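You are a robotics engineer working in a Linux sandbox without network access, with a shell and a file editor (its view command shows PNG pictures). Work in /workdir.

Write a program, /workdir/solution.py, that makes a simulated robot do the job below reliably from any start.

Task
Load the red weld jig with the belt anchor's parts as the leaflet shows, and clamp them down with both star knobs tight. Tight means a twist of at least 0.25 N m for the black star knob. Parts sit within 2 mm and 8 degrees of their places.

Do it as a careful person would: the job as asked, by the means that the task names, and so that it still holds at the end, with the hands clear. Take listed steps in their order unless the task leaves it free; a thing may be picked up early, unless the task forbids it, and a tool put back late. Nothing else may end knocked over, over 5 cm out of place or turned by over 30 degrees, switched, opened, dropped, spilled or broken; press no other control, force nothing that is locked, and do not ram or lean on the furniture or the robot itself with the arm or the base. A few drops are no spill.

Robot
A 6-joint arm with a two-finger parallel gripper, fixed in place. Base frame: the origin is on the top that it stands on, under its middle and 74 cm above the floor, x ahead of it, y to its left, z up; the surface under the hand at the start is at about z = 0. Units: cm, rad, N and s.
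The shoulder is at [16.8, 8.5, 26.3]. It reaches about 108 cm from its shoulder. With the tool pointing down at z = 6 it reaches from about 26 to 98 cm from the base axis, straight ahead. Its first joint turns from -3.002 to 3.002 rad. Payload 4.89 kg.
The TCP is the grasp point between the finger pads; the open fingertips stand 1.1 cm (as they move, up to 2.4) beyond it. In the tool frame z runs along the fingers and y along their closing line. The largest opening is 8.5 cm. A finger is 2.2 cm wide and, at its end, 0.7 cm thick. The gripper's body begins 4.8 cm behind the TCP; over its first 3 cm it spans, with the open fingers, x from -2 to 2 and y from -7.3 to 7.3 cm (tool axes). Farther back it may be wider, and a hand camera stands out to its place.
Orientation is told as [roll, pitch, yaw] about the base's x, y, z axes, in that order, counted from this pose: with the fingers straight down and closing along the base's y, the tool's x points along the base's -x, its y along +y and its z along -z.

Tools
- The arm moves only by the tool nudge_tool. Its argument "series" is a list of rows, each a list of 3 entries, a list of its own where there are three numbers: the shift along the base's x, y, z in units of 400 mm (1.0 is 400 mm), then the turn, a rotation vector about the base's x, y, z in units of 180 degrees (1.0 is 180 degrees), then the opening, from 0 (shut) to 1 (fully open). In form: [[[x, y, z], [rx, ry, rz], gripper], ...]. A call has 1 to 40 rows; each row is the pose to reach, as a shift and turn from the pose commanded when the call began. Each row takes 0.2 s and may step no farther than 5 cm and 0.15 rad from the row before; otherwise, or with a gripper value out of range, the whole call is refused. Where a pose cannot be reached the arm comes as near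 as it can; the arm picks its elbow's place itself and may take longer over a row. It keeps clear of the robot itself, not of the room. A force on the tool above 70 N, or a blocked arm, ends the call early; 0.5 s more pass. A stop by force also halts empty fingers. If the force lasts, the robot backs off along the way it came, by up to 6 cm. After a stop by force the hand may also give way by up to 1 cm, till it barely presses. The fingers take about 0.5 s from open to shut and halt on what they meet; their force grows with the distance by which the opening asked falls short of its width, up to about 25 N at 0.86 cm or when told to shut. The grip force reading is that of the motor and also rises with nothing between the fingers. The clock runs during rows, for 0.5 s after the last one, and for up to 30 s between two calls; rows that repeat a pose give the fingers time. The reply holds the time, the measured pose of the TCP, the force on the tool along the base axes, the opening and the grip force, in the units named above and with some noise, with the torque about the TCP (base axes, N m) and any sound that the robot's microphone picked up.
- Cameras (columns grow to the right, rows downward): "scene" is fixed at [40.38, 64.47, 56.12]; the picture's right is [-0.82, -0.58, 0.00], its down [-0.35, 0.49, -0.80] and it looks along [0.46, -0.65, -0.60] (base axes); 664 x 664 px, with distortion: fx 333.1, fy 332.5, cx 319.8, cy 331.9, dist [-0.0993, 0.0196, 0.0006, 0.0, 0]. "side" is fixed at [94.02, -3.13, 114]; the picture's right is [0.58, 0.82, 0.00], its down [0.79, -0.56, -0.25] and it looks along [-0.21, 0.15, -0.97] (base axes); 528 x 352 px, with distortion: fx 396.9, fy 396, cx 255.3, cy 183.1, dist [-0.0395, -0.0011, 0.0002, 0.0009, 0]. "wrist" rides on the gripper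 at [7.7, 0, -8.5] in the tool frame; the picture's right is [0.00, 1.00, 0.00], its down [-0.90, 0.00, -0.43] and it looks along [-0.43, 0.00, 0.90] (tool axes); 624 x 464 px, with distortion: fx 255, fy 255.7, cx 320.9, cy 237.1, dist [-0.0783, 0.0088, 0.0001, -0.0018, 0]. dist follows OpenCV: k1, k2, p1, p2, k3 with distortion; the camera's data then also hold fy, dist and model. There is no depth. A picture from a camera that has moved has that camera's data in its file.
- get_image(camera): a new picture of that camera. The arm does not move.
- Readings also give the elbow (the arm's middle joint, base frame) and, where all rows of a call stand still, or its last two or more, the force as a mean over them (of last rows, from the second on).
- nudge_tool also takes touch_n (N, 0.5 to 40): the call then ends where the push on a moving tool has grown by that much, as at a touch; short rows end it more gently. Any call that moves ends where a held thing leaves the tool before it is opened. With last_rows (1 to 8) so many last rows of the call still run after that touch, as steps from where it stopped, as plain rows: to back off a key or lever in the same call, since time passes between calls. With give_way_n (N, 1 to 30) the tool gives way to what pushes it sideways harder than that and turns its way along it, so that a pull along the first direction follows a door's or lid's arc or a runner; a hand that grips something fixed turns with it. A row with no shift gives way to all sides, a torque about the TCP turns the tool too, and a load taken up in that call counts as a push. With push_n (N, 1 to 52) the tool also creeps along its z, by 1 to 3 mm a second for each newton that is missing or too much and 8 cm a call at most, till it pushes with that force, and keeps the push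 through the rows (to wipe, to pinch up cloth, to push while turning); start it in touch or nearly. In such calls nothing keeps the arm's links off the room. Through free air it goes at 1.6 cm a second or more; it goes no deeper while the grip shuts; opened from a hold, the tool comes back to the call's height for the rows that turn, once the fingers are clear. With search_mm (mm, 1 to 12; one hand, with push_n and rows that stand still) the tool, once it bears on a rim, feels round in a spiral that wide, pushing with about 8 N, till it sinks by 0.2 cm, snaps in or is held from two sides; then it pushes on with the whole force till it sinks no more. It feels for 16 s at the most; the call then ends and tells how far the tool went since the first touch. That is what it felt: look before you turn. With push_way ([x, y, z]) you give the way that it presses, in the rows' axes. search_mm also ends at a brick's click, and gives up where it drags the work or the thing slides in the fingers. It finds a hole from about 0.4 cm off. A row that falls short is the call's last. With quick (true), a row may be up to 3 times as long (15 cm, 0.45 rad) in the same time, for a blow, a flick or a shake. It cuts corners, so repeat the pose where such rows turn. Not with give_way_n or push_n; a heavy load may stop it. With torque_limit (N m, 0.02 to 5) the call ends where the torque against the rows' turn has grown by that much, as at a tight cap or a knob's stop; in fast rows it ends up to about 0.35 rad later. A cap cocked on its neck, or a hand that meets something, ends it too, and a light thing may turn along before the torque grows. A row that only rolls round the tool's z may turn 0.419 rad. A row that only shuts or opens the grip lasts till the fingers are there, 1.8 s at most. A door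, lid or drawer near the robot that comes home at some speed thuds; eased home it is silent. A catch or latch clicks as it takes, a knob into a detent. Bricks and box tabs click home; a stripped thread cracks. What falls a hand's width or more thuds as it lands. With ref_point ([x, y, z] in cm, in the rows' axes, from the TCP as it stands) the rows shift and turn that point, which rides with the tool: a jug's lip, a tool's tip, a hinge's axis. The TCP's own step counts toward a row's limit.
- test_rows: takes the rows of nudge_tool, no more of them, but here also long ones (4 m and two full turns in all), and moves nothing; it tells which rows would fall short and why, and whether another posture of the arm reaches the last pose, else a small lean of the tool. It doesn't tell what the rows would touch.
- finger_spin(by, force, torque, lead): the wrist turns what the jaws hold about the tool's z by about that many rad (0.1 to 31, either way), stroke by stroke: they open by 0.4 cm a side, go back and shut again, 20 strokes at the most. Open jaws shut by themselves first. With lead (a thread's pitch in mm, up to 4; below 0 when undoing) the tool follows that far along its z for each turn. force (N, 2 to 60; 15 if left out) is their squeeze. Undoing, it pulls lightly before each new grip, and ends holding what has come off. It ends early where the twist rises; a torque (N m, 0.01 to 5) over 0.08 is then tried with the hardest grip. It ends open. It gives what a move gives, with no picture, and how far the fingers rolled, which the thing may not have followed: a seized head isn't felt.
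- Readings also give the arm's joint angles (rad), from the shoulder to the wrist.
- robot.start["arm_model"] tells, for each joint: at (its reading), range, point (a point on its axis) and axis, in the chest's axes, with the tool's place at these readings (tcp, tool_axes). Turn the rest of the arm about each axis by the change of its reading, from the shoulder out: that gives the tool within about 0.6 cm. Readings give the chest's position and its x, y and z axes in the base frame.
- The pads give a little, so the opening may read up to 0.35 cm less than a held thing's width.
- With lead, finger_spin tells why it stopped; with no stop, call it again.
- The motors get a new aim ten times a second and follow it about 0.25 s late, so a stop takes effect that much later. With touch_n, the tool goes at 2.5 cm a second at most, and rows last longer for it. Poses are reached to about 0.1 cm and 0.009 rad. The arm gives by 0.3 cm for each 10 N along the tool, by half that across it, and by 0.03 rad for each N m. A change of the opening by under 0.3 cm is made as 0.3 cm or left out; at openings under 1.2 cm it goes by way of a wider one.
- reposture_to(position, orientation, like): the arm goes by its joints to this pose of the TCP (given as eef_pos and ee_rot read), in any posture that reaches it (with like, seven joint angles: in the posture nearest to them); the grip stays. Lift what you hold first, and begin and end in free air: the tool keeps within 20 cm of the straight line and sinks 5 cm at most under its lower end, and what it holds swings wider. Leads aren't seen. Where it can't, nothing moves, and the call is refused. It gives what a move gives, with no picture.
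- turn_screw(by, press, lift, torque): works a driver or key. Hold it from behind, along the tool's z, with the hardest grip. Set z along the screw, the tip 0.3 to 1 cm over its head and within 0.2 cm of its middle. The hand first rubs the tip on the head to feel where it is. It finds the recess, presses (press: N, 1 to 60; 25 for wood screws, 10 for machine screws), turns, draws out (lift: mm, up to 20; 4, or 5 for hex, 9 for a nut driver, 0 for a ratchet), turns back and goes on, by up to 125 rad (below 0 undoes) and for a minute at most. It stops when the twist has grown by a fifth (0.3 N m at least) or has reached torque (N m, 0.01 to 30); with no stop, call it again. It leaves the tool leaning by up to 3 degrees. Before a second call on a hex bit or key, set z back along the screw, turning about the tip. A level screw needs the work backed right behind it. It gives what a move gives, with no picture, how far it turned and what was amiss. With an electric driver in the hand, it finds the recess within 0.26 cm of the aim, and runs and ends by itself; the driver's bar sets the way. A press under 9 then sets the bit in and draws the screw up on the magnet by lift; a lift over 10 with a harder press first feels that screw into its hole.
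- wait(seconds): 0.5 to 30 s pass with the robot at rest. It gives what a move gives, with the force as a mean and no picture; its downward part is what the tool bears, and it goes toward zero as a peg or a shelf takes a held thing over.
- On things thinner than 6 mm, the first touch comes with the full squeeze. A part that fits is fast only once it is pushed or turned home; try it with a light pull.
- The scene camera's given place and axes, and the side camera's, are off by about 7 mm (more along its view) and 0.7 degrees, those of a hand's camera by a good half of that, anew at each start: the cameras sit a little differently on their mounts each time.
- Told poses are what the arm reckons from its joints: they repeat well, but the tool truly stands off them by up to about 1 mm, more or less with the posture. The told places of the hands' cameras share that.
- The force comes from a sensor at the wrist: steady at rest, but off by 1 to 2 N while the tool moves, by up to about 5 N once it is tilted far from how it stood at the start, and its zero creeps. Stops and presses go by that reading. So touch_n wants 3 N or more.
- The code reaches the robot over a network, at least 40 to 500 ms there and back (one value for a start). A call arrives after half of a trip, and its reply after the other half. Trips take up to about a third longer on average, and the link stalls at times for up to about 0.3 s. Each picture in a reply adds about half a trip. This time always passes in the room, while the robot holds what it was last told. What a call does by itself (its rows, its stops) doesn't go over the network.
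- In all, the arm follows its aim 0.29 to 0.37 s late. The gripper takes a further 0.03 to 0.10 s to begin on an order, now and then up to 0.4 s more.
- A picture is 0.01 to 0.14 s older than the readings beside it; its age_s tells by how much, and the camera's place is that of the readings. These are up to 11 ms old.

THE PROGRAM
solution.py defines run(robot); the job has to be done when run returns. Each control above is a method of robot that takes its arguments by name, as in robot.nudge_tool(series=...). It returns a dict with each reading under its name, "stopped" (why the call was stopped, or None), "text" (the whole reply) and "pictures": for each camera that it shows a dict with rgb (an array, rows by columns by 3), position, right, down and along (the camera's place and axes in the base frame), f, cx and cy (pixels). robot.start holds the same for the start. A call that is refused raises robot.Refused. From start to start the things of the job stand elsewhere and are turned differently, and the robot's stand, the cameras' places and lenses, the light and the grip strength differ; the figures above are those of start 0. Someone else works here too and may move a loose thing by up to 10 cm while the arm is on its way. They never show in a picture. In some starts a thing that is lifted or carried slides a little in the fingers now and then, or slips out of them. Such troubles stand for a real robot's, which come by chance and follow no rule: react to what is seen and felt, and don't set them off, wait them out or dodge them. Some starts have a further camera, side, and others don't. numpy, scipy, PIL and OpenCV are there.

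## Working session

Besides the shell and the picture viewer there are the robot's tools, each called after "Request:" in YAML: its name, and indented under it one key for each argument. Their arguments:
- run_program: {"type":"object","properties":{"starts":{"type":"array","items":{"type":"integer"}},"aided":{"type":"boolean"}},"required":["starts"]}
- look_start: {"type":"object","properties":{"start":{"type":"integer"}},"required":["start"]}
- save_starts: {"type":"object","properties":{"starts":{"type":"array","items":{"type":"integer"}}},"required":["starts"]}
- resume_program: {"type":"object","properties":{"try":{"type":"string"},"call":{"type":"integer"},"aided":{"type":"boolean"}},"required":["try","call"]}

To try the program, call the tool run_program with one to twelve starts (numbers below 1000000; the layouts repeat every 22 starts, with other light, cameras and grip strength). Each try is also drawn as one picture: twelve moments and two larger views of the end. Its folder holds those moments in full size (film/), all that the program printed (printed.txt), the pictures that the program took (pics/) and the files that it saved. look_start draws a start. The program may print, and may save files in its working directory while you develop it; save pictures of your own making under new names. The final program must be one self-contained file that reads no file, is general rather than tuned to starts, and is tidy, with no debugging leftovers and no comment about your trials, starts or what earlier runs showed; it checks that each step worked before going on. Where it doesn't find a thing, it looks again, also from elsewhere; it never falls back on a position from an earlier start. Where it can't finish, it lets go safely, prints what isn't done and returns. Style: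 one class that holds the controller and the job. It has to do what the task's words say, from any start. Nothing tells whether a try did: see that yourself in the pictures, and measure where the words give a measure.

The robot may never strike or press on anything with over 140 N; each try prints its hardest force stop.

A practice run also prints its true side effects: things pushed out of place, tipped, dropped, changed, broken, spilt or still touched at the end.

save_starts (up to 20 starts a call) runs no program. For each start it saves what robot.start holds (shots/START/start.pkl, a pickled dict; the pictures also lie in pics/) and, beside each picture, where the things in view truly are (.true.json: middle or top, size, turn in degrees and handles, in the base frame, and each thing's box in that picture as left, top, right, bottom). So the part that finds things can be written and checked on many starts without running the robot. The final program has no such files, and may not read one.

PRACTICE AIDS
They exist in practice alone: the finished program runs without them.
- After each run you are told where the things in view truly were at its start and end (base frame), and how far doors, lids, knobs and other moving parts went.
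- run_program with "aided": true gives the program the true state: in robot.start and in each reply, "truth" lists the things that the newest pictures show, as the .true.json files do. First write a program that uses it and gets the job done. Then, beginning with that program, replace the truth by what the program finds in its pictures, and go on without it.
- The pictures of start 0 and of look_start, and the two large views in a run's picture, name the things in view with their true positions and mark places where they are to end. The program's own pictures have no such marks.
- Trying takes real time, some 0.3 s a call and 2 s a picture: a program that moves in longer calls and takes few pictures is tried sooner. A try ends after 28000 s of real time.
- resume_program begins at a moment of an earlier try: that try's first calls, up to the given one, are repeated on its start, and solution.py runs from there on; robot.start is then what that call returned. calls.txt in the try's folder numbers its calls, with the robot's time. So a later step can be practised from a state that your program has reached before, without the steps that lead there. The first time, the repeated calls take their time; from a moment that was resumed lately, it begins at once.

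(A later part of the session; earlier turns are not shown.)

```bash
cd /workdir/dev; cat t46.py; cat t45.py; cat src/50_plan.py
```

```text
from rp import *
import time, re
np.set_printoptions(precision=2, suppress=True, linewidth=200)
rng=np.random.default_rng(0)
for name in sys.argv[1:]:
  for d in sorted(glob.glob('/workdir/runs/'+name)):
    R=Run(os.path.basename(d)); log=open(d+'/log.txt').read()
    if len(R.pics)!=len(R.calls) or '46' in d: continue
    for m in re.finditer(r'\[(\d+) [^\]]*\]   hold (channel|doubler|plate|strap|block) sup ([\d.]+) d (\[[^\]]*\]) (\[[^\]]*\])',log):
        call=int(m[1]); v=R.view(call,False); e=v.e; mount=R.state(call).mount
        if e['held']!='channel' and rng.random()<0.7: continue
        g=Record(kind=e['held'],hold=e['hold'],width=e['gap']); h0,s0=fit_hold(v,mount,g)
        along=unit(np.cross(Y,h0[:3,2])); ext=apply(h0,SHAPES[g.kind].corners)@along; out=[]
        for sh in ((-9,-5,-2,1.5,3.6,7) if g.kind=='channel' else (-2.5,1.5)):
            g.hold=shifted(h0,along*sh); h,s=fit_hold(v,mount,g); err=norm((h-h0)[:3,3])
            out.append('%+.1f:%s'%(sh,'ok' if err<0.15 else 'BAD(%.1f,%.2f)'%(err,s)))
        print(os.path.basename(d),g.kind,'%.2f'%s0,'holes %.2f'%hole_evidence([v],SHAPES[g.kind],v.camera@inv(mount)@h0),*out,flush=True)
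from rp import *
import time, re
np.set_printoptions(precision=2, suppress=True, linewidth=200)
for name in sys.argv[1:]:
  for d in sorted(glob.glob('/workdir/runs/'+name)):
    R=Run(os.path.basename(d)); log=open(d+'/log.txt').read()
    if len(R.pics)!=len(R.calls): print('skip',d,len(R.pics),len(R.calls)); continue
    for m in re.finditer(r'\[(\d+) [^\]]*\]   hold (\w+) sup ([\d.]+) d (\[[^\]]*\]) (\[[^\]]*\])',log):
        call=int(m[1])
        if float(m[3])>0.6 and abs(np.array(m[4][1:-1].split(),float)).max()<0.25: continue
        v=R.view(call,False); e=v.e; g=Record(kind=e['held'],hold=e['hold'],width=e['gap'])
        t=time.time(); h,sup=fit_hold(v,R.state(call).mount,g); dd=(h-g.hold)[:3,3]
        if abs(dd-np.array(m[4][1:-1].split(),float)).max()>0.06: print(os.path.basename(d),call,g.kind,'was',m[3],m[4],m[5],'now %.2f'%sup,dd,(rotation_vector(h@inv(g.hold))*57.3).round(1),'%.1fs'%(time.time()-t),flush=True)
        else: print('.',end='')
# ----------------------------------------------------------------------------------------------
# Planning moves and grips
# ----------------------------------------------------------------------------------------------

LEANS = sorted({s * lean for lean in (0, 0.15, 0.3, 0.42, 0.54, 0.66, 0.78, 0.9, 1.02) for s in SIDES})
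DETOUR = 2.0
STAND_OFF = 9.0
HOVER = 11.0
LEEWAY = 2.4
EDGE_RISE = 5.0


def obstacle(body, place):
    """A body at its place, ready for distance tests."""
    points = apply(place, np.vstack([body.points, body.corners]))
    return Record(points=points, planes=body.planes @ inv(place), low=points.min(0), high=points.max(0))


def clearance(one, others, enough):
    """The distance of one obstacle from the others, or enough if it is more."""
    least = enough
    for other in others:
        if (other.low - enough < one.high).all() and (one.low - enough < other.high).all():
            for a, b in ((one, other), (other, one)):
                near = a.points[((a.points > b.low - enough) & (a.points < b.high + enough)).all(1)]
                if len(near):
                    least = min(least, distance(b.planes, near).min())
    return least


def hand_at(tool, gap):
    return obstacle(hand_shape(round(gap, 1)), tool)


def ball_distance(thing, centres):
    """The distance of each point from a convex obstacle."""
    planes = thing.planes[0]
    sides = centres @ planes[:, :3].T + planes[:, 3]
    lengths = sides.max(1)
    beside = (distance(thing.planes, centres - lengths[:, None] * planes[sides.argmax(1), :3]) > 0.01) & (lengths < 10)
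    lengths[beside] = cdist(centres[beside], thing.points).min(1, initial=np.inf)
    return lengths


def leeway(tool, room, things=()):
    """The arm's distance from the furniture at this pose; zero if it cannot go there."""
    joints = joints_for(tool)
    if joints is None or any(separation(tool, other) < 2.5 for other in room.shunned):
        return 0.0
    centres, radii = arm_spheres(joints)
    hand = apply(tool, hand_shape(FULL_GAP).corners)
    heights = centres[:, 2] - radii
    low = np.nonzero(heights[:38] < 12)[0]
    if (heights.min() < 3.5 or (distance(room.stand.planes, centres[16:]) - np.minimum(radii[16:], 4.2)).min() < 4.3
            or (cdist(hand, centres[:28]) - radii[:28]).min() < 4.3
            or (len(low) and any((cdist(thing.points, centres[low]) - radii[low]).min() < 2 for thing in (room.fixed[-1], *things)))):
        return 0.0
    return min((ball_distance(thing, centres) - radii).min() for thing in room.furniture)


def is_free(tool, gap, room, things, held=None, margin=1.2):
    """Whether arm, hand and held part keep the margin from everything at this pose."""
    if leeway(tool, room, things) < LEEWAY + margin:
        return False
    movers = [hand_at(tool, gap)] + ([obstacle(SHAPES[held.kind], tool @ held.hold)] if held else [])
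    margin = max(margin, 0.3)
    return all(mover.low[2] > margin and clearance(mover, room.fixed + things, margin) >= margin
               for mover in movers)


def straight(start, goal, step=3.0):
    """Poses along a straight line; the last is the goal."""
    turn, shift = rotation_vector(goal @ inv(start)), (goal - start)[:3, 3]
    count = int(max(norm(shift) / step, norm(turn) / 0.1)) + 1
    return [moved(start, np.array([*shift, *turn]) * share, start[:3, 3]) for share in np.arange(1, count + 1) / count]


def swing(start, goal):
    """Poses along an even motion of all joints; the last is the goal."""
    first, last = joints_for(start, False), joints_for(goal, False)
    fine = [arm_chain(joints)[3] for joints in np.linspace(first, last, 17)]
    count = int(16 * max(max(norm((a - b)[:3, 3]) / 4.2, norm(rotation_vector(a @ inv(b))) / 0.135)
                         for a, b in zip(fine, fine[1:]))) + 1
    return [arm_chain(joints)[3] for joints in np.linspace(first, last, count + 1)[1:-1]] + [goal]


def raised(tool, height, outward=0.0):
    out = unit(tool[:3, 3] * [1, 1, 0] - SHOULDER * [1, 1, 0])
    return shifted(tool, UP * max(height - tool[2, 3], 0) + outward * out)


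def straight_wrist(tool):
    """The tool's pose with the arm as it is, but without the wrist's sideways bend."""
    joints = joints_for(tool, False)
    return arm_chain([*joints[:4], np.pi / 2, joints[5]])[3]


def route(start, goal, gap, room, things, held):
    """A free way between two poses, or None."""
    def at_an_end(tool):
        return min(separation(tool, start), separation(tool, goal)) < 1.5

    sidesteps = sorted([*product((0, 8, -8), repeat=2), (-16, -16)], key=norm)
    for margin, height, (leave, arrive), bent in product((2.0, 1.2, 0.1), (0, 17, 24, 32, 42), sidesteps, (True, False)):
        first, last = raised(start, height, leave), raised(goal, height, arrive)
        if joints_for(last) is None or (height and joints_for(first) is None) or (height < 24 and not bent):
            continue
        stops = [first, last] if bent else [first, straight_wrist(first), straight_wrist(last), last]
        path = [*straight(start, first), *(tool for leg in zip(stops, stops[1:]) for tool in swing(*leg)),
                *straight(last, goal)]
        if all(at_an_end(tool) or is_free(tool, gap, room, things, held, margin) for tool in path):
            return path
    return None


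@lru_cache(maxsize=None)
def leaning_pad(width, depth, lean):
    """The tool's pose that centres the pads' lowest depth over the origin, their lowest edge at z = 0."""
    tool = tilt(0, lean) @ POINT_DOWN
    x, back = np.meshgrid(np.linspace(-1.1, 1.1, 23), np.linspace(0, 3, 31))
    pad = apply(tool, np.column_stack([x.ravel(), 0 * x.ravel(), fingertip(width) - back.ravel()]))
    lowest = pad[:, 2].min()
    return shifted(tool, [-pad[pad[:, 2] < lowest + depth, 0].mean(), 0, -lowest])


def grips(kind, place):
    """The ways to take a part where it lies, the likeliest first."""
    top = apply(place, SHAPES[kind].corners)[:, 2].max()
    upright = place[2, 2] > 0.9
    options = []
    for faces in PINCHES[kind]:
        if abs(place[2, :3] @ faces.line) > 0.1:
            continue
        depths = faces.depths if upright else sorted({min(depth, top - 0.2) for depth in (0.8, 1.1, 1.5, 2.2)})[::-1]
        slides = {s * slide for slide in (faces.slides if upright else (0, 0.5, 1, 1.6, 2.5)) for s in SIDES}
        skews = [skew for skew in np.arange(-5, 6) * 0.2 if abs(skew) < faces.skew + 0.01]
        for (rank, depth), slide, lean, skew in product(enumerate(depths), sorted(slides), LEANS, skews):
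            cost = faces.cost + 0.1 * rank + 0.3 * bool(slide) + 0.2 * abs(slide) + 2 * abs(lean) + 0.3 * bool(lean)
            options.append((cost + DETOUR * bool(skew) + 1.5 * abs(skew), faces, depth, slide, lean, skew))
    for cost, faces, depth, slide, lean, skew in sorted(options, key=lambda option: option[0]):
        line = place[:3, :3] @ faces.line
        middle = apply(place, faces.middle) + slide * np.cross(UP, line)
        for flip in (0, np.pi):
            frame = pose(*middle[:2], max(top - depth, 0.2), np.arctan2(-line[0], line[1]) + flip)
            hold, squared = (inv(frame @ pose(yaw=yaw) @ leaning_pad(faces.width, depth, lean)) @ place
                             for yaw in (skew, 0))
            yield Record(kind=kind, hold=hold, squared=squared, width=faces.width, skew=skew, cost=cost)


def contact_area(grip):
    """How much of the less covered pad lies on the part."""
    x, back = np.meshgrid(np.linspace(-1.05, 1.05, 15), np.linspace(0.07, 3, 21))
    pads = [np.column_stack([x.ravel(), np.full(x.size, s * (grip.width / 2 - 0.1)), fingertip(grip.width) - back.ravel()])
            for s in SIDES]
    return 0.022 * min((distance(SHAPES[grip.kind].planes, apply(inv(grip.squared), pad)) < 0).sum() for pad in pads)


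def way_down(grip, place):
    """How the tool stands as it sets the part down at the origin, if toppled then nearer to upright."""
    left = turns_to_right(grip.kind, place)
    best = Record(tool=grounded(grip.kind, place) @ inv(grip.squared), cost=30.0 * (left > 0), rights=False)
    area = contact_area(grip) if left else 1
    down, line = -place[2, :3], grip.squared[1, :3]
    for goal, count in rests(grip.kind):
        angle = np.arccos(np.clip(goal @ down, -1, 1))
        if count < left and abs(goal @ line) < 0.1 and angle < 2.45 and area > 0.25:
            turned = place @ twist([0, 0, 0, *unit(np.cross(goal, down)) * min(angle, 1.7)])
            tool = grounded(grip.kind, turned) @ inv(grip.squared)
            corners = apply(tool, hand_shape(round(grip.width, 1)).corners)
            fall = max(0.15 - corners[:, 2].min(), 0.7 - corners[32:, 2].min(), 0)
            lean = np.arccos(np.clip(-tool[2, 2], -1, 1))
            cost = 3 * count + 6 * fall + 2 * lean + 3 * max(lean - 0.8, 0) + 1.5 / area
            if fall < 1.2 and lean < 0.96 and cost < best.cost:
                best = Record(tool=shifted(tool, UP * fall), cost=cost, rights=True)
    return best if area > 0.25 else None


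def way_out(grip, part, room, things):
    """How the hand best comes to a loose part and leaves with it: opening, direction, cost."""
    tool = part.place @ inv(grip.hold)
    spare = leeway(tool, room, things)
    if spare < LEEWAY:
        return None
    near, body, perched = room.fixed + things, SHAPES[part.kind], is_perched(part.kind, part.place)
    itself = obstacle(body, part.place)
    shut = clearance(hand_at(tool, grip.width), near, 0.8)
    span = grip.width / np.cos(grip.skew) + 2.2 * np.tan(abs(grip.skew))
    if part.kind in ("nut", "knob"):
        span = min(span, 2 * norm(body.corners[:, :2], axis=1).max())
    for play, margin in ((1.8, 0.15), (1.3, 0.15), (0.9, 0.15), *[(0.6, -0.03)] * int(perched)):
        gap = min(span + play, FULL_GAP)
        hand = hand_at(tool, gap)
        if min(shut, hand.low[2] + 0.05, clearance(hand, near, 0.2), clearance(hand, [itself], 0.3) - 0.1) < margin:
            continue
        for way in (UP,) if perched else (-tool[:3, 2], UP):
            if not is_free(shifted(tool, way * STAND_OFF), gap, room, things):
                continue
            steps = [way * length for length in (0, 1, 2, 3, 4.5, 6.5)]
            hands = min(clearance(hand_at(shifted(tool, step), gap), near, 0.8) for step in steps)
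            load = min(clearance(obstacle(body, shifted(part.place, step)), near, 0.3) for step in steps)
            if hands >= margin and load >= clearance(itself, near, 0.3) - (0.4 if perched else 0.02):
                return Record(gap=gap, way=way, cost=1.8 - play + 2 * (0.8 - min(shut, hands)) + 2 * max(4.5 - spare, 0))
    return None


def way_in(grip, target, room, things):
    """How the held part best goes to its place in the jig: its pose there, the opening to let go with, cost."""
    repeats = REPEATS[grip.kind]
    places = [target @ pose(yaw=2 * np.pi * k / repeats) for k in range(repeats)]
    tools = [place @ inv(grip.hold) for place in places]
    if grip.skew or (grip.kind == "knob" and tools[0][2, 2] > -0.99):
        return None
    best = None
    for place, tool in sorted(zip(places, tools), key=lambda each: abs(joints_for(each[1], False)[5])):
        turn = 0.05 * abs(joints_for(tool, False)[5])
        if (best and turn >= best.cost) or any(
                leeway(shifted(tool, UP * rise), room, things) < LEEWAY + 1.0 for rise in (0, HOVER - place[2, 3])):
            continue
        for play in (1.2, 0.7):
            gap, spare = min(grip.width + play, FULL_GAP), 0.5
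            for rise, opening in ((0, gap), (0, grip.width), (1, gap), (2.5, gap), (4.5, gap)):
                if spare > 0.12:
                    spare = clearance(hand_at(shifted(tool, UP * rise), opening), room.fixed + things, spare)
            cost = 0.5 * (1.2 - play) + 2 * (0.5 - spare) + turn
            if spare > 0.12 and (best is None or cost < best.cost):
                best = Record(place=place, gap=gap, cost=cost)
    return best


def free_grip(part, tool, itself, near):
    """The grip with the hand about at this pose, centred on what lies between the pads, and its merit."""
    grid = np.mgrid[-1.35:1.4:0.45, -4.2:4.2:0.1, -0.2:2.7:0.2].reshape(3, -1).T
    inside = grid[distance(itself.planes, apply(tool, grid)) < 0]
    if len(inside) < 10:
        return Record(merit=-np.inf)
    low, high = inside[:, 1].min() - 0.05, inside[:, 1].max() + 0.05
    width, tool = min(high - low, FULL_GAP - 0.6), tool @ pose(0, (low + high) / 2)
    tool = tool @ pose(z=2.3 - fingertip(width))
    bite = min(2.3 - inside[(abs(inside[:, 1] - side) < 0.2) & (abs(inside[:, 0]) < 1), 2].min(initial=3) for side in (low, high))
    askew = min(np.arccos(min(abs(part.place[:3, :3] @ faces.line @ tool[:3, 1]), 1)) for faces in PINCHES[part.kind])
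    hands = [hand_at(shifted(tool, UP * rise), width + 0.6) for rise in (0, 2)]
    spare = min(hands[0].low[2], clearance(hand_at(tool, width), near, 0.4),
                *(min(clearance(hand, near, 0.4), 1.5 * clearance(hand, [itself], 0.4)) for hand in hands))
    lever = norm((tool @ pose(z=fingertip(width)))[:2, 3] - apply(part.place, sketch(part.kind).middle)[:2])
    merit = min(spare, bite - 0.2, 0.7 - askew) + 0.08 * min(bite, 1.5) - 0.2 * askew - 0.15 * tool[2, 2] - 0.02 * lever
    hold = inv(tool) @ part.place
    return Record(kind=part.kind, hold=hold, squared=hold, width=width, skew=0.01, cost=-merit, merit=merit)


def fishing_grip(part, room, things):
    """A grip, however shallow or askew, that gets a part off the things that it has fallen on, or None."""
    lines, chance = sketch(part.kind), np.random.default_rng(len(room.shunned))
    itself, middle = obstacle(SHAPES[part.kind], part.place), apply(part.place, lines.middle)
    near = [thing for thing in room.fixed + things if cdist(thing.points, [middle]).min() < 15]

    def rated(x):
        tool = pose(*middle + x[:3], x[3]) @ tilt(*np.clip(x[4:], -0.7, 0.7)) @ POINT_DOWN
        return (free_grip(part, tool, itself, near) if leeway(tool, room) > LEEWAY else Record(merit=-np.inf)), x

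    swarm = [*map(rated, chance.normal([0, 0, 2, 0, 0, 0], [0.15 * lines.size] * 3 + [3, 0.3, 0.3], (900, 6)))]
    for step in np.geomspace(0.25, 0.05, 9):
        swarm += [rated(x) for _, parent in sorted(swarm, key=lambda each: -each[0].merit)[:20]
                  for x in chance.normal(parent, step * np.array([1, 1, 1, 0.7, 0.5, 0.5]), (7, 6))]
    for grip, _ in sorted(swarm, key=lambda each: -each[0].merit)[:300:3]:
        grip.lift = grip.merit > 0.1 and way_out(grip, part, room, things)
        if grip.lift:
            grip.direct, grip.down = False, Record(tool=grounded(part.kind, part.place) @ inv(grip.hold))
            return grip
    return None


def choose_grip(part, target, room, things):
    """The best grip for a part; one that cannot go straight into the jig costs a detour."""
    if is_perched(part.kind, part.place):
        return fishing_grip(part, room, things)
    best, left, downs = None, turns_to_right(part.kind, part.place), {}
    for grip in grips(part.kind, part.place):
        if best and grip.cost + 3 * left >= best.cost - 0.2:
            break
        if grip.squared.tobytes() not in downs:
            downs[grip.squared.tobytes()] = way_down(grip, part.place)
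        grip.down = downs[grip.squared.tobytes()]
        if not grip.down or (best and grip.cost + grip.down.cost >= best.cost):
            continue
        grip.lift = way_out(grip, part, room, things)
        if grip.lift:
            entry = None if left or target is None else way_in(grip, target, room, things)
            grip.direct = entry is not None
            grip.cost += grip.lift.cost + (entry.cost if entry else DETOUR * (not grip.skew) + grip.down.cost)
            if best is None or grip.cost < best.cost:
                best = grip
    return best


def make_room(jig=None, leaflet=None):
    """The things that stay where they are, as far as they are known."""
    stand, furniture = obstacle(STAND, np.eye(4)), [obstacle(POLE, np.eye(4))]
    furniture += [obstacle(body, place) for body, place in ((PEGBOARD, jig), (EASEL, leaflet)) if place is not None]
    return Record(stand=stand, furniture=furniture, shunned=[],
                  fixed=[stand, *furniture] + ([] if jig is None else [obstacle(JIG, jig)]))


def descent(kind, place):
    """The part's poses in the jig's frame from above down to its seat, in short steps where it may touch."""
    steps, height, seat = [], HOVER, place[2, 3] - 0.12
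    while height > seat:
        aside = 0.12 if kind == "bracket" and height > 5.5 else 0.0
        steps.append(shifted(place, [0, aside, height - place[2, 3]]))
        wary = height < seat + 0.7 or any(-0.6 < height - entry < 0.65 for entry in ENTRIES[kind])
        height -= 0.15 if wary else 0.45
    return [*steps, shifted(place, -0.12 * UP)]


def parking_spots(grip, origin, jig, room, things):
    """Tool poses that set the held part down on a free spot in easy reach, the best first."""
    size = norm(apply(grip.down.tool @ grip.hold, SHAPES[grip.kind].corners)[:, :2], axis=1).max()
    rim = np.vstack([thing.points[::3] for thing in things + room.fixed])[:, :2]
    spots = apply(jig, [(x, y, 0) for x in range(-46, 47, 2) for y in range(-16, 15, 2)])
    spare = cdist(spots[:, :2], rim).min(1) - size
    radius = norm(spots[:, :2] - SHOULDER[:2], axis=1)
    costs = (0.5 * np.maximum(6 - spare, 0) + 0.1 * np.maximum(abs(radius - 58) - 18, 0)
             + 0.02 * norm((spots - origin)[:, :2], axis=1))
    gap = min(grip.lift.gap + 1, FULL_GAP)
    for k in np.argsort(costs):
        if spare[k] > 1.0 and 32 < radius[k] < 86:
            for turn in (0, 0.5, -0.5, 1.0, -1.0, 1.6, -1.6, 2.3, -2.3, 3.1):
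                tool = pose(*spots[k], turn) @ grip.down.tool
                if (leeway(tool, room, things) > LEEWAY + 2.0 and is_free(shifted(tool, UP * STAND_OFF), FULL_GAP, room, things)
                        and clearance(obstacle(SHAPES[grip.kind], tool @ grip.hold), room.fixed, 1.0) >= 1.0
                        and all(clearance(hand_at(shifted(tool, UP * rise), gap), room.fixed + things, 1.0) >= 1.0
                                for rise in (0, 3, 6))):
                    yield tool


def settled(kind, place):
    """The pose in which a part that is let go like this comes to rest on the bench."""
    down, count = max(rests(kind), key=lambda rest: -rest[0] @ place[2, :3])
    level, middle = levelled(kind, place, down), apply(place, SHAPES[kind].corners).mean(0)
    return pose(*middle[:2]) @ grounded(kind, level if count else pose(yaw=yaw_of(level)))


def choose_parking(grip, origin, target, jig, room, things):
    """The tool's pose that sets the held part down where the next grip gets it on, or None."""
    spots = list(islice(parking_spots(grip, origin, jig, room, things), 10))
    for tool in spots:
        place = settled(grip.kind, tool @ grip.hold)
        again = choose_grip(Record(kind=grip.kind, place=place), target, room, things)
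        if again and (again.direct or again.down.rights or target is None):
            return tool
    return spots[0] if spots else None


def swept(start, goal, things):
    """For each thing, whether the leaflet would come too near it on its way from one place to another."""
    easels = [obstacle(EASEL, place) for place in (start, *straight(start, goal))]
    gaps = [[clearance(easel, [thing], 1.5) for easel in easels] for thing in things]
    return [min(each) < each[0] - 0.1 for each in gaps]


def leaflet_places(leaflet, jig, tools, things):
    """Places for the leaflet that leave room for the first of these tool poses, the best first."""
    hands, fixed, rated = [hand_at(tool, FULL_GAP) for tool in tools], make_room(jig).fixed, []
    for *shift, yaw in product(range(-32, 33, 4), (0, 3, 6, 9), (0, 0.2, -0.2, 0.4, -0.4)):
        place = shifted(leaflet, jig[:3, :2] @ shift) @ pose(yaw=yaw)
        room, easel = make_room(jig, place), obstacle(EASEL, place)
        spares = (min(leeway(tool, room) - LEEWAY, clearance(hand, [easel], 4.0)) for tool, hand in zip(tools, hands))
        if abs((inv(jig) @ place)[0, 3]) < 45 and (spare := next(spares)) > 1.0 and not any(swept(leaflet, place, fixed)):
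            crowding = np.maximum(3.5 - np.array([spare, *spares]), 0).sum()
            rated.append((crowding + 0.08 * separation(place, leaflet) + 4 * sum(swept(leaflet, place, things)), place))
    return [place for _, place in sorted(rated, key=lambda each: each[0])]


def plan_carry(start, goal, jig, margin):
    """The tool's poses that take the leaflet by its top edge from one place to another, or None."""
    places, bare = [start, *straight(start, goal, 0.7)], make_room(jig)
    rooms = [(place, make_room(jig, place)) for place in (start, goal, *places[5::5])]
    board, options = [obstacle(LEAFLET, np.eye(4))], []
    for along, lean, flip in product(range(-12, 13, 4), LEANS, (0, np.pi)):
        hold = TOP_EDGE @ pose(along, 0, -2, flip) @ leaning_pad(0.3, 2, lean)
        if (all(is_free(shifted(place @ hold, UP * EDGE_RISE), FULL_GAP, room, [], None, margin) for place, room in rooms[:2])
                and clearance(hand_at(hold, 0.3), board, 0.1) > -0.05
                and all(is_free(place @ hold, FULL_GAP, bare, [], None, margin) for place, _ in rooms)):
            spare = min(leeway(place @ hold, room) for place, room in rooms)
            if spare > LEEWAY + margin:
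                options.append((0.1 * abs(along) + abs(lean) + 3 * max(3.5 - spare, 0), hold))
    return [place @ min(options, key=lambda option: option[0])[1] for place in places] if options else None
```

```bash
cd /workdir/dev; cat src/60_job.py
```

```text
# ----------------------------------------------------------------------------------------------
# The controller and the job
# ----------------------------------------------------------------------------------------------

SURVEY = ((-36, 8), (-30, -10), (0, -10), (30, -10), (36, 8), (0, 8))
OUTSKIRTS = ((-48, -12), (-45, 22), (-25, 12), (0, -20), (25, 12), (45, 22), (48, -12), (-32, 36), (32, 36))
ALL_ROUND = np.arange(12) * np.pi / 6
STEEP = (0.1, -0.1, 0.3, -0.3, 0.5, -0.5, 0.7, -0.7)
OBLIQUE = (-0.35, -0.2, -0.5, 0, 0.7, -0.7, 0.5, 0.2)
TOUCH = 8.0
TRIES = 20
PITCH, TIGHT = 0.125, 0.5
# Sideways offsets in the jig's axes with which a part feels for its way in: across the channel first, then all round.
WIGGLES = [radius * heading(np.radians(angle))[:2] for radius, angles in (
    (0, [0]), (0.14, [270, 90]), (0.27, [270, 90]), (0.14, [150, 330, 210, 30]),
    (0.25, [180, 0, 120, 300, 240, 60, 150, 330, 210, 30])) for angle in angles]


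class Trouble(Exception):
    """The job cannot go on."""


class Setback(Trouble):
    """A step did not work, but may be begun anew."""


class JigLoader:
    """Finds the parts with the hand's camera and loads them into the jig one by one."""

    def __init__(self, robot):
        self.robot = robot
        self.reading = robot.start
        self.told_mount = inv(self.tool) @ camera_pose(robot.start["pictures"]["wrist"])
        self.mount = self.told_mount
        self.gap = FULL_GAP
        self.jig = self.leaflet = self.leaflet_home = self.tint = self.held = None
        self.room = make_room()
        self.loose, self.loaded, self.lost = [], [], []

    # Moving

    @property
    def tool(self):
        frame = pose(*self.reading["eef_pos"])
        frame[:3, :3] = Rotation.from_euler("xyz", self.reading["ee_rot"]).as_matrix()
        return frame @ POINT_DOWN

    def things(self, but=None):
        return [obstacle(SHAPES[part.kind], part.place) for part in self.loose + self.loaded if part is not but]

    def follow(self, path, aim=None, **guard):
        """Runs the tool through the poses; tells whether it came to the last one.

        aim is the pose that was last commanded, needed where a contact holds the tool off it.
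        """
        opening = 0.0 if self.held else self.gap / FULL_GAP
        for first in range(0, len(path), 40):
            stretch = path[first:first + 40]
            start = self.tool if aim is None else [aim, *path][first]
            rows = [[((step - start)[:3, 3] / 40).tolist(), (rotation_vector(step @ inv(start)) / np.pi).tolist(),
                     opening] for step in stretch]
            self.reading = self.robot.nudge_tool(series=rows, **guard)
            if self.held and (self.reading["finger_gap"] < 0.1 or "left the tool" in str(self.reading["stopped"])):
                self.lose()
            if self.reading["stopped"] or norm((self.tool - stretch[-1])[:3, 3]) > 0.5:
                return False
        return True

    def move(self, path, aim=None):
        """Follows a path that should be free; if the arm is stopped, it backs off and shuns that pose."""
        start = self.tool
        if not self.follow([*path, path[-1]], aim):
            reached = np.argmin([separation(step, self.tool) for step in path])
            self.room.shunned.append(path[min(reached + 1, len(path) - 1)])
            back = [start, *path[:reached]][:-4:-1]
            self.follow([*straight(self.tool, back[0]), *back[1:]])
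            raise Setback("the arm stopped on its way")

    def set_gap(self, gap):
        self.gap = gap
        self.follow([self.tool])

    def travel(self, goal, gap=None):
        """Goes to a pose by a free way."""
        widest = self.held.width if self.held else max(self.gap, gap or 0)
        path = route(self.tool, goal, widest, self.room, self.things(), self.held)
        if path is None:
            self.room.shunned.append(goal)
            raise Setback("there is no free way")
        self.gap = gap or self.gap
        self.move(path)

    # Looking

    def fixtures(self):
        return [(JIG, self.jig), (EASEL, self.leaflet), (STAND, np.eye(4))]

    def look(self):
        picture = self.robot.get_image(camera="wrist")["pictures"]["wrist"]
        tool = camera_pose(picture) @ inv(self.told_mount)
        view = make_view(picture, tool, self.mount, self.reading["finger_gap"])
        if self.leaflet is not None:
            read_bench(view, self.tint, self.jig, self.fixtures())
        return view

    def look_at(self, point, span, yaws=ALL_ROUND, leans=STEEP):
        """A view of the point from this far, or None if the arm can't get one."""
        now, options = joints_for(self.tool, False), []
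        blockers = [thing.planes for thing in (self.room.stand, *self.room.furniture)]
        for yaw, (rank, lean) in product(yaws, enumerate(leans)):
            tool = pose(yaw=yaw) @ tilt(0, lean) @ POINT_DOWN
            tool = shifted(tool, point - apply(tool @ self.mount, span * unit(np.array([0, -0.2, 1]))))
            options.append((0.15 * abs(joints_for(tool, False) - now).sum() + 0.25 * rank, tool))
        things = self.things()
        free = (tool for _, tool in sorted(options, key=lambda option: option[0])
                if is_free(tool, FULL_GAP, self.room, things, margin=2.0)
                and not any(hidden(planes, point[None] + UP, (tool @ self.mount)[:3, 3])[0] for planes in blockers))
        for tool in islice(free, 3):
            with suppress(Setback):
                self.travel(tool, FULL_GAP)
                return self.look()
        return None

    def find_bench(self):
        """Finds the jig and the leaflet from high up."""
        self.room.shunned.clear()
        self.travel(raised(self.tool, 45, 6), FULL_GAP)
        for turn in (0, -0.3, 0.3, -0.7, 0.6, -1.1):
            self.travel(pose(*SHOULDER[:2], 0, turn) @ pose(54, -8, 56) @ tilt(0, 0.3) @ POINT_DOWN)
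            overview = self.look()
            self.tint = wood_tint(overview)
            self.jig = find_jig(overview, self.tint)
            self.leaflet = None if self.jig is None else find_leaflet(overview, self.jig @ pose(0, 19), self.tint)
            if self.leaflet is not None:
                self.room = make_room(self.jig, self.leaflet)
                return overview
        raise Setback("the jig and its leaflet are not in sight")

    def survey(self):
        """Fits the camera's mount to views of the jig from all sides, and finds the parts."""
        views = [self.find_bench()]
        yaws = sorted(yaw_of(self.jig) + np.arange(4) * np.pi / 2,
                      key=lambda yaw: joints_for(pose(*self.jig[:2, 3], 18, yaw) @ POINT_DOWN, False)[5])
        middle = apply(self.jig, [0, -1, 2])
        views += filter(None, (self.look_at(middle, 27, (yaw, yaw - 0.3, yaw + 0.3), (0, 0.2, -0.2)) for yaw in yaws))
        self.fit_mount(views)
        bench = list(filter(None, (self.look_at(apply(self.jig, [*spot, 0]), 38) for spot in SURVEY)))
        self.fit_mount(views + bench)
        for view in bench:
            read_bench(view, self.tint, self.jig, self.fixtures())
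        self.loose = find_parts(bench, self.missing(), [], toppled=False)

    def fit_mount(self, views):
        mount, jig, support = calibrate(views, self.mount, self.jig)
        if support < 0.4:
            raise Setback("the views of the jig do not agree")
        self.mount, self.jig = mount, jig
        for view in views:
            view.camera = view.tool @ self.mount
        self.leaflet = fit_place(views, LEAFLET, self.leaflet, (10, 7, 5, 4, 3, 2, 2), spread=(2, 2, 0.1))[0]
        self.room = make_room(self.jig, self.leaflet)

    def missing(self):
        """The kinds of the parts whose places are not known."""
        kinds = [kind for kind, _ in PLAN]
        for part in self.loose + self.loaded + [self.held] * bool(self.held):
            kinds.remove(part.kind)
        return kinds

    def forget(self, parts):
        """Notes that these parts have to be sought anew, first round the places where they were."""
        self.loose = [other for other in self.loose if not any(other is part for part in parts)]
        self.lost += [(part.kind, part.place[:3, 3], is_perched(part.kind, part.place)) for part in parts]

    def forget_gone(self, view, but=None):
        """Forgets the parts that the view no longer shows in their places; tells whether there were any."""
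        gone = [part for part in self.loose
                if part is not but and is_gone(view, part, [other for other in self.loose if other is not part])]
        self.forget(gone)
        return bool(gone)

    def covers(self, parts=()):
        return [(JIG, self.jig), *((SHAPES[part.kind], part.place) for part in [*self.loaded, *parts])]

    def seek_on_bench(self, kind, spot):
        """Seeks the missing parts on the bench round a spot, from two sides."""
        first = self.look_at(spot, 29, leans=OBLIQUE)
        if first:
            across = yaw_of(self.tool @ POINT_DOWN) + np.linspace(1.3, 2 * np.pi - 1.3, 9)
            views = [first, *filter(None, [self.look_at(spot, 29, across, OBLIQUE)])]
            for view in views:
                self.forget_gone(view)
            self.loose += find_parts(views, self.missing(), self.loose, toppled=True)

    def seek_fallen(self, kind, spot):
        """Seeks a missing part round a spot from four sides, also on top of other things."""
        sides = yaw_of(self.jig) + np.add.outer(np.arange(4) * np.pi / 2, [0, 0.4, -0.4])
        views = list(filter(None, (self.look_at(spot + 3 * UP, 27, yaws, OBLIQUE) for yaws in sides)))
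        if len(views) > 1:
            near = [part for part in self.loose if norm(part.place[:3, 3] - spot) < 25]
            place, merit = find_fallen(views, kind, spot, self.covers(near))
            if merit > SURE_FALLEN and is_perched(kind, place):
                self.loose.append(Record(kind=kind, place=place))
            else:
                self.loose += find_parts(views, self.missing(), self.loose, toppled=True)

    def search(self, kind, around, fell=False):
        """Looks round a point, then over the bench and the jig, till a missing part of this kind shows."""
        around, known = around * [1, 1, 0], [part for part in self.loose if part.kind == kind]
        steps = [(self.seek_on_bench, apply(self.jig, [*spot, 0])) for spot in SURVEY + OUTSKIRTS]
        steps += [(self.seek_fallen, apply(self.jig, [s * 8, 0, 0])) for s in SIDES]
        first = [(seek, around) for seek in (self.seek_on_bench, self.seek_fallen)[::-1 if fell else 1]]
        for seek, spot in first + sorted(steps, key=lambda step: norm(step[1] - around)):
            if kind not in self.missing() or any(part.kind == kind and all(part is not old for old in known) for part in self.loose):
                return
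            seek(kind, spot)

    def find_lost(self):
        while self.lost:
            self.search(*self.lost[0])
            del self.lost[0]

    # The leaflet, where it stands in the arm's way

    def sight_leaflet(self):
        """Finds the leaflet anew, near the place where it should be."""
        for yaws in (ALL_ROUND, *np.split(ALL_ROUND, 4)):
            view = self.look_at(apply(self.leaflet, [0, 0, 6]), 44, yaws)
            place = view and find_leaflet(view, self.leaflet, self.tint)
            if place is not None:
                self.leaflet, self.room = place, make_room(self.jig, place)
                return
        raise Setback("the leaflet is not in sight")

    def carry_leaflet(self, path):
        """Pinches the leaflet's top edge and carries it along the path, just off the bench."""
        self.travel(shifted(path[0], UP * EDGE_RISE), FULL_GAP)
        if self.follow([*straight(self.tool, path[0], 0.5), path[0]], touch_n=TOUCH):
            self.set_gap(0.0)
            self.follow([self.tool] * 2)
            self.follow([*(shifted(tool, UP * 0.6) for tool in path), *[path[-1]] * 2], touch_n=2 * TOUCH)
            place = self.tool @ inv(path[0]) @ self.leaflet
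            self.leaflet = pose(*place[:2, 3], 0, yaw_of(place))
            self.room = make_room(self.jig, self.leaflet)
            self.set_gap(FULL_GAP)
        self.follow(straight(self.tool, shifted(self.tool, UP * EDGE_RISE), 1.0))
        self.sight_leaflet()

    def clear_leaflet(self, tool):
        """Moves the leaflet out of the way of a tool pose; if parts stand in its own way, tells those instead."""
        self.sight_leaflet()
        bare, things = make_room(self.jig), self.things()
        grips = [(part, choose_grip(part, None, bare, [])) for part in self.loose]
        tools = [tool, *(part.place @ inv(grip.hold) for part, grip in grips if grip)]
        for goal in leaflet_places(self.leaflet, self.jig, tools, things):
            path = plan_carry(self.leaflet, goal, self.jig, 0.6)
            if path:
                in_the_way = list(compress(self.loose, swept(self.leaflet, goal, things)))
                if not in_the_way:
                    self.leaflet_home = self.leaflet if self.leaflet_home is None else self.leaflet_home
                    self.carry_leaflet(path)
                return in_the_way
        raise Trouble("the leaflet stands in the way and cannot be moved")

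    def return_leaflet(self):
        """Puts the leaflet back if it has been moved."""
        if self.leaflet_home is None:
            return
        self.sight_leaflet()
        if separation(self.leaflet, self.leaflet_home) > 2:
            path = plan_carry(self.leaflet, self.leaflet_home, self.jig, 0.1)
            if path and not any(swept(self.leaflet, self.leaflet_home, self.things())):
                self.carry_leaflet(path)
        if separation(self.leaflet, self.leaflet_home) > 3:
            raise Setback("the leaflet is not back in its place")

    # Taking and setting down

    def best_pick(self, parts, target=None):
        """Of these parts the one that is best to take, with its grip, or None."""
        plans = [(part, choose_grip(part, target, self.room, self.things(but=part))) for part in parts]
        return min((plan for plan in plans if plan[1]), key=lambda plan: plan[1].cost, default=None)

    def plan_pick(self, kind, target):
        """The part of this kind that is best to take, else one that is in the way, with its grip."""
        if not any(part.kind == kind for part in self.loose):
            self.search(kind, self.jig[:3, 3])
        parts = [part for part in self.loose if is_perched(part.kind, part.place)][:1]
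        parts = parts or [part for part in self.loose if part.kind == kind]
        if not parts:
            raise Trouble(f"no {kind} is in sight")
        if plan := self.best_pick(parts, target if parts[0].kind == kind else None):
            return plan
        hemmed = [obstacle(SHAPES[part.kind], part.place) for part in parts if choose_grip(part, None, self.room, [])]
        gaps = [(clearance(obstacle(SHAPES[other.kind], other.place), hemmed, 7), other)
                for other in self.loose if other.kind != kind]
        for gap, other in sorted(gaps, key=lambda each: each[0]):
            if plan := gap < 7 and self.best_pick([other]):
                return plan
        if self.room.shunned:
            self.room.shunned.clear()
            raise Setback(f"no grip on the {kind} has worked")
        for part in parts:
            if grip := not hemmed and choose_grip(part, None, make_room(self.jig), []):
                if plan := self.best_pick(self.clear_leaflet(part.place @ inv(grip.hold))):
                    return plan
                raise Setback("the leaflet stood in the way")
        raise Trouble(f"the {parts[0].kind} cannot be gripped")

    def sight_part(self, view, part, others):
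        """The part's place as a close view shows it, or None if it is not there."""
        if is_perched(part.kind, part.place):
            place, support = fit_place([view], SHAPES[part.kind], part.place, (3, 2, 2, 1.5), self.covers(others), [0.05] * 3 + [0.02] * 3)
            return place if support > LEAST_MERIT else None
        seen = examine([view], [covered_by(view, others)], part.kind, part.place)
        if seen and seen.merit > SURE_MERIT:
            return seen.place
        place, support = fit_place([view], SHAPES[part.kind], part.place, covers=view.fixtures)
        return place if support > SURE_OUTLINE else None

    def pick(self, part, grip):
        """Takes a part up, after a close look at it and its neighbours."""
        self.travel(shifted(part.place @ inv(grip.hold), grip.lift.way * STAND_OFF), max(grip.lift.gap, 3.0))
        view = self.look()
        others = [other for other in self.loose if other is not part]
        place = self.sight_part(view, part, others)
        if place is None:
            self.room.shunned.append(part.place @ inv(grip.hold))
            self.forget([part])
            raise Setback(f"the {part.kind} is not where it was")
        part.place = place
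        grip.lift = way_out(grip, part, self.room, self.things(but=part))
        if self.forget_gone(view, but=part) or grip.lift is None:
            raise Setback(f"things round the {part.kind} have moved")
        tool, way, self.gap = part.place @ inv(grip.hold), grip.lift.way, grip.lift.gap
        above = shifted(tool, way * STAND_OFF)
        self.move([*straight(self.tool, above), *straight(above, shifted(tool, way * 5))])
        if self.follow([*straight(self.tool, tool, 0.4), tool], touch_n=TOUCH):
            self.set_gap(0.0)
            self.follow([self.tool] * 2)
            least, most = (grip.width / 2, grip.lift.gap - 0.4) if grip.skew else (grip.width - 0.45, grip.width + 0.3)
            if max(least, 0.1) < self.reading["finger_gap"] < most:
                self.held, self.loose, grip.hold, grip.skew = grip, others, grip.squared, 0.0
                return self.move([*straight(tool, shifted(tool, way), 0.4), *straight(shifted(tool, way), above, 2)], tool)
            self.set_gap(grip.lift.gap)
        self.room.shunned.append(tool)
        self.forget([part] + [other for other in others if norm((other.place - tool)[:2, 3]) < 14])
        self.follow(straight(self.tool, above, 1.5))
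        raise Setback(f"the fingers did not close on the {part.kind}")

    def let_go(self, gap):
        """Opens the fingers a little and draws the hand back."""
        self.held = None
        self.set_gap(gap)
        start = self.tool
        clear = shifted(start, UP * 2)
        self.follow([*straight(start, clear, 0.7), *straight(clear, shifted(start, UP * STAND_OFF), 2.5),
                     shifted(start, UP * STAND_OFF)])

    def park(self, target=None):
        """Sets the held part down on a free spot in easy reach, to take it anew."""
        grip = self.held
        tool = choose_parking(grip, self.tool[:3, 3], target, self.jig, self.room, self.things())
        if tool is None:
            raise Trouble("there is no free spot on the bench")
        self.travel(shifted(tool, UP * STAND_OFF))
        self.move(straight(self.tool, shifted(tool, UP * 4)))
        self.follow([*straight(self.tool, shifted(tool, UP * 0.8), 0.4),
                     *straight(shifted(tool, UP * 0.8), shifted(tool, -UP * 0.05), 0.15)], touch_n=5)
        self.let_go(min(grip.lift.gap + 1, FULL_GAP))
        self.lost.append((grip.kind, (tool @ grip.hold)[:3, 3], False))

    def lose(self):
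        """Clears the hand after a slip and notes where to seek the part."""
        kind, gap = self.held.kind, self.reading["finger_gap"]
        self.lost.append((kind, self.tool[:3, 3], True))
        self.let_go(min(gap + 0.8, FULL_GAP) * (gap > 0.1))
        raise Setback(f"the {kind} slipped from the fingers")

    # Loading

    def sight_jig(self, view):
        """The jig's place as this view shows it, so that the arm's own errors cancel."""
        covers = self.covers()[1:]
        if self.held:
            covers.append((SHAPES[self.held.kind], view.tool @ self.held.hold))
        relative = inv(view.camera) @ self.jig
        x, support = fit_edges([view], JIG, lambda x: [relative @ pose(*x)], (0.1, 0.1, 0.05, 0.003),
                               (3, 2, 2, 1.5), covers)
        return self.jig @ pose(*x) if support > 0.4 and norm(x[:3]) < 0.4 else self.jig

    def lower(self, path, wiggles):
        """Follows a path down to its end; where the part catches, yields to the pin or tries a little aside."""
        aside, level, touch = np.zeros(3), np.inf, TOUCH if self.held.width > 1 else 0.75 * TOUCH
        self.follow(path, touch_n=touch)
        while self.tool[2, 3] > path[-1][2, 3] + 0.67:
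            rest = [step for step in path if step[2, 3] < self.tool[2, 3]]
            here = shifted(rest[0], UP * (self.tool - rest[0])[2, 3])
            if here[2, 3] < level - 0.7:
                level, yielded, untried = here[2, 3], (self.tool - here)[:3, 3], list(wiggles)
            if not untried:
                return False
            aim, aside = shifted(here, aside), yielded + self.jig[:3, :2] @ untried.pop(0)
            steps = [shifted(step, aside) for step in [*(shifted(here, UP * rise) for rise in (0.3, 0.3, 0.15, 0)), *rest]]
            self.follow([shifted(aim, UP * 0.2), *steps], aim, touch_n=touch)
        return True

    def catch_thread(self, path, wiggles):
        """Sets the held knob on its stud and turns it in a little; tells whether it then holds against a light pull."""
        last_steps = [step for step in path if step[2, 3] < path[-1][2, 3] + 1.9]
        for wiggle in wiggles:
            steps = [shifted(step, self.jig[:3, :2] @ wiggle) for step in last_steps]
            self.move(straight(self.tool, steps[0], 1.0))
            if self.follow(steps, touch_n=5):
                return False
            knob = self.tool @ self.held.hold
            self.follow([knob @ pose(0, 0, -0.05 - PITCH * turn / (2 * np.pi), -turn) @ inv(self.held.hold)
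                         for turn in np.arange(1, 12) * 0.14])
            if not self.follow(straight(self.tool, shifted(self.tool, UP * 0.6), 0.1), touch_n=5):
                return True
        return False

    def tighten(self, gap):
        """Centres the fingers on the knob that has caught its thread, and spins it tight."""
        knob, self.held = self.tool @ self.held.hold, None
        self.set_gap(gap)
        self.follow(straight(self.tool, pose(*knob[:2, 3], self.tool[2, 3], yaw_of(self.tool @ POINT_DOWN)) @ POINT_DOWN))
        for _ in range(5):
            self.reading = self.robot.finger_spin(by=25, lead=10 * PITCH, torque=TIGHT)
            if "rose to the torque" in self.reading["text"]:
                return
        self.let_go(gap)
        raise Trouble("the knob does not come tight")

    def insert(self, target):
        """Lowers the held part onto its pins and lets go; gives the part as it should now sit, or None."""
        grip = self.held
        for wiggles in (WIGGLES[:9], WIGGLES, WIGGLES):
            entry = way_in(grip, self.jig @ target, self.room, self.things())
            if entry is None:
                return None
            local = inv(self.jig) @ entry.place
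            self.travel(shifted(entry.place, UP * (HOVER - local[2, 3])) @ inv(grip.hold))
            view = self.look()
            before = self.tool @ grip.hold
            grip.hold, support = fit_hold(view, self.mount, grip)
            if support < 0.3:
                return None
            if not same_place(grip.kind, before, self.tool @ grip.hold, 0.4):
                continue
            jig = self.sight_jig(view)
            path = [jig @ step @ inv(grip.hold) for step in descent(grip.kind, local)]
            self.move(straight(self.tool, path[0]))
            if (self.catch_thread if grip.kind == "knob" else self.lower)(path, wiggles):
                if grip.kind == "knob":
                    self.tighten(entry.gap)
                self.let_go(entry.gap)
                return Record(kind=grip.kind, place=self.jig @ local)
            self.move(straight(self.tool, shifted(self.tool, UP * (path[0] - self.tool)[2, 3]), 1.0))
        return None

    def is_seated(self, part, view):
        """Whether the view shows the part in its place in the jig."""
        jig = self.sight_jig(view)
        error, support = fit_seat(view, part.kind, jig @ inv(self.jig) @ part.place, self.covers())
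        return support > 0.45 and norm(error[:3]) < 0.2 and (abs(error[3]) < 0.12 or part.kind in ("knob", "tube"))

    def check_seat(self, part):
        """Counts a part as loaded if it shows in its seat, from here or from one of four sides; tells whether it does."""
        sides = (self.look_at(part.place[:3, 3], 22, yaw_of(self.jig) + yaw + np.array([0, 0.4, -0.4]))
                 for yaw in np.arange(4) * np.pi / 2)
        if self.is_seated(part, self.look()) or any(view and self.is_seated(part, view) for view in sides):
            self.loaded.append(part)
            return True
        return False

    def has_fallen_home(self, kind, target):
        """Whether a part that slipped has dropped into its seat; a knob would not be screwed on."""
        for part in self.loose:
            if (part.kind == kind != "knob" and same_place(kind, part.place, self.jig @ target, 0.5)
                    and self.check_seat(Record(kind=kind, place=self.jig @ target))):
                self.loose = [other for other in self.loose if other is not part]
                return True
        return False

    def load(self, kind, target):
        """Brings a part of this kind to its place, by way of the bench if it needs another grip."""
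        if not self.held:
            self.find_lost()
            if self.has_fallen_home(kind, target):
                return
            self.pick(*self.plan_pick(kind, self.jig @ target))
        wanted = self.held.kind == kind
        part = wanted and self.held.direct and self.insert(target)
        if not part:
            self.park(self.jig @ target if wanted else None)
            raise Setback(f"the {kind} does not go in")
        if not self.check_seat(part):
            self.forget([part])
            raise (Trouble if kind == "knob" else Setback)(f"the {kind} is not in its seat")

    # The job

    def persist(self, step, *arguments):
        """Runs a step, and begins it anew after each setback."""
        for tries_left in reversed(range(TRIES)):
            try:
                return step(*arguments)
            except Setback:
                if not tries_left:
                    raise

    def withdraw(self):
        """Sets down what is still held, puts the leaflet back and takes the hand clear."""
        self.room.shunned.clear()
        if self.held:
            self.park()
        self.return_leaflet()
        if self.jig is not None and not self.look_at(self.jig[:3, 3], 38):
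            raise Setback("there is no free way up")

    def work(self):
        try:
            self.persist(self.survey)
            for kind, target in PLAN:
                self.room.shunned.clear()
                self.persist(self.load, kind, target)
        except (Trouble, self.robot.Refused) as trouble:
            print(f"Stopped, as {trouble}. Not loaded:", ", ".join(kind for kind, _ in PLAN[len(self.loaded):]))
        try:
            self.persist(self.withdraw)
        except (Trouble, self.robot.Refused) as trouble:
            print(f"Not cleared up, as {trouble}.")


def run(robot):
    JigLoader(robot).work()
```

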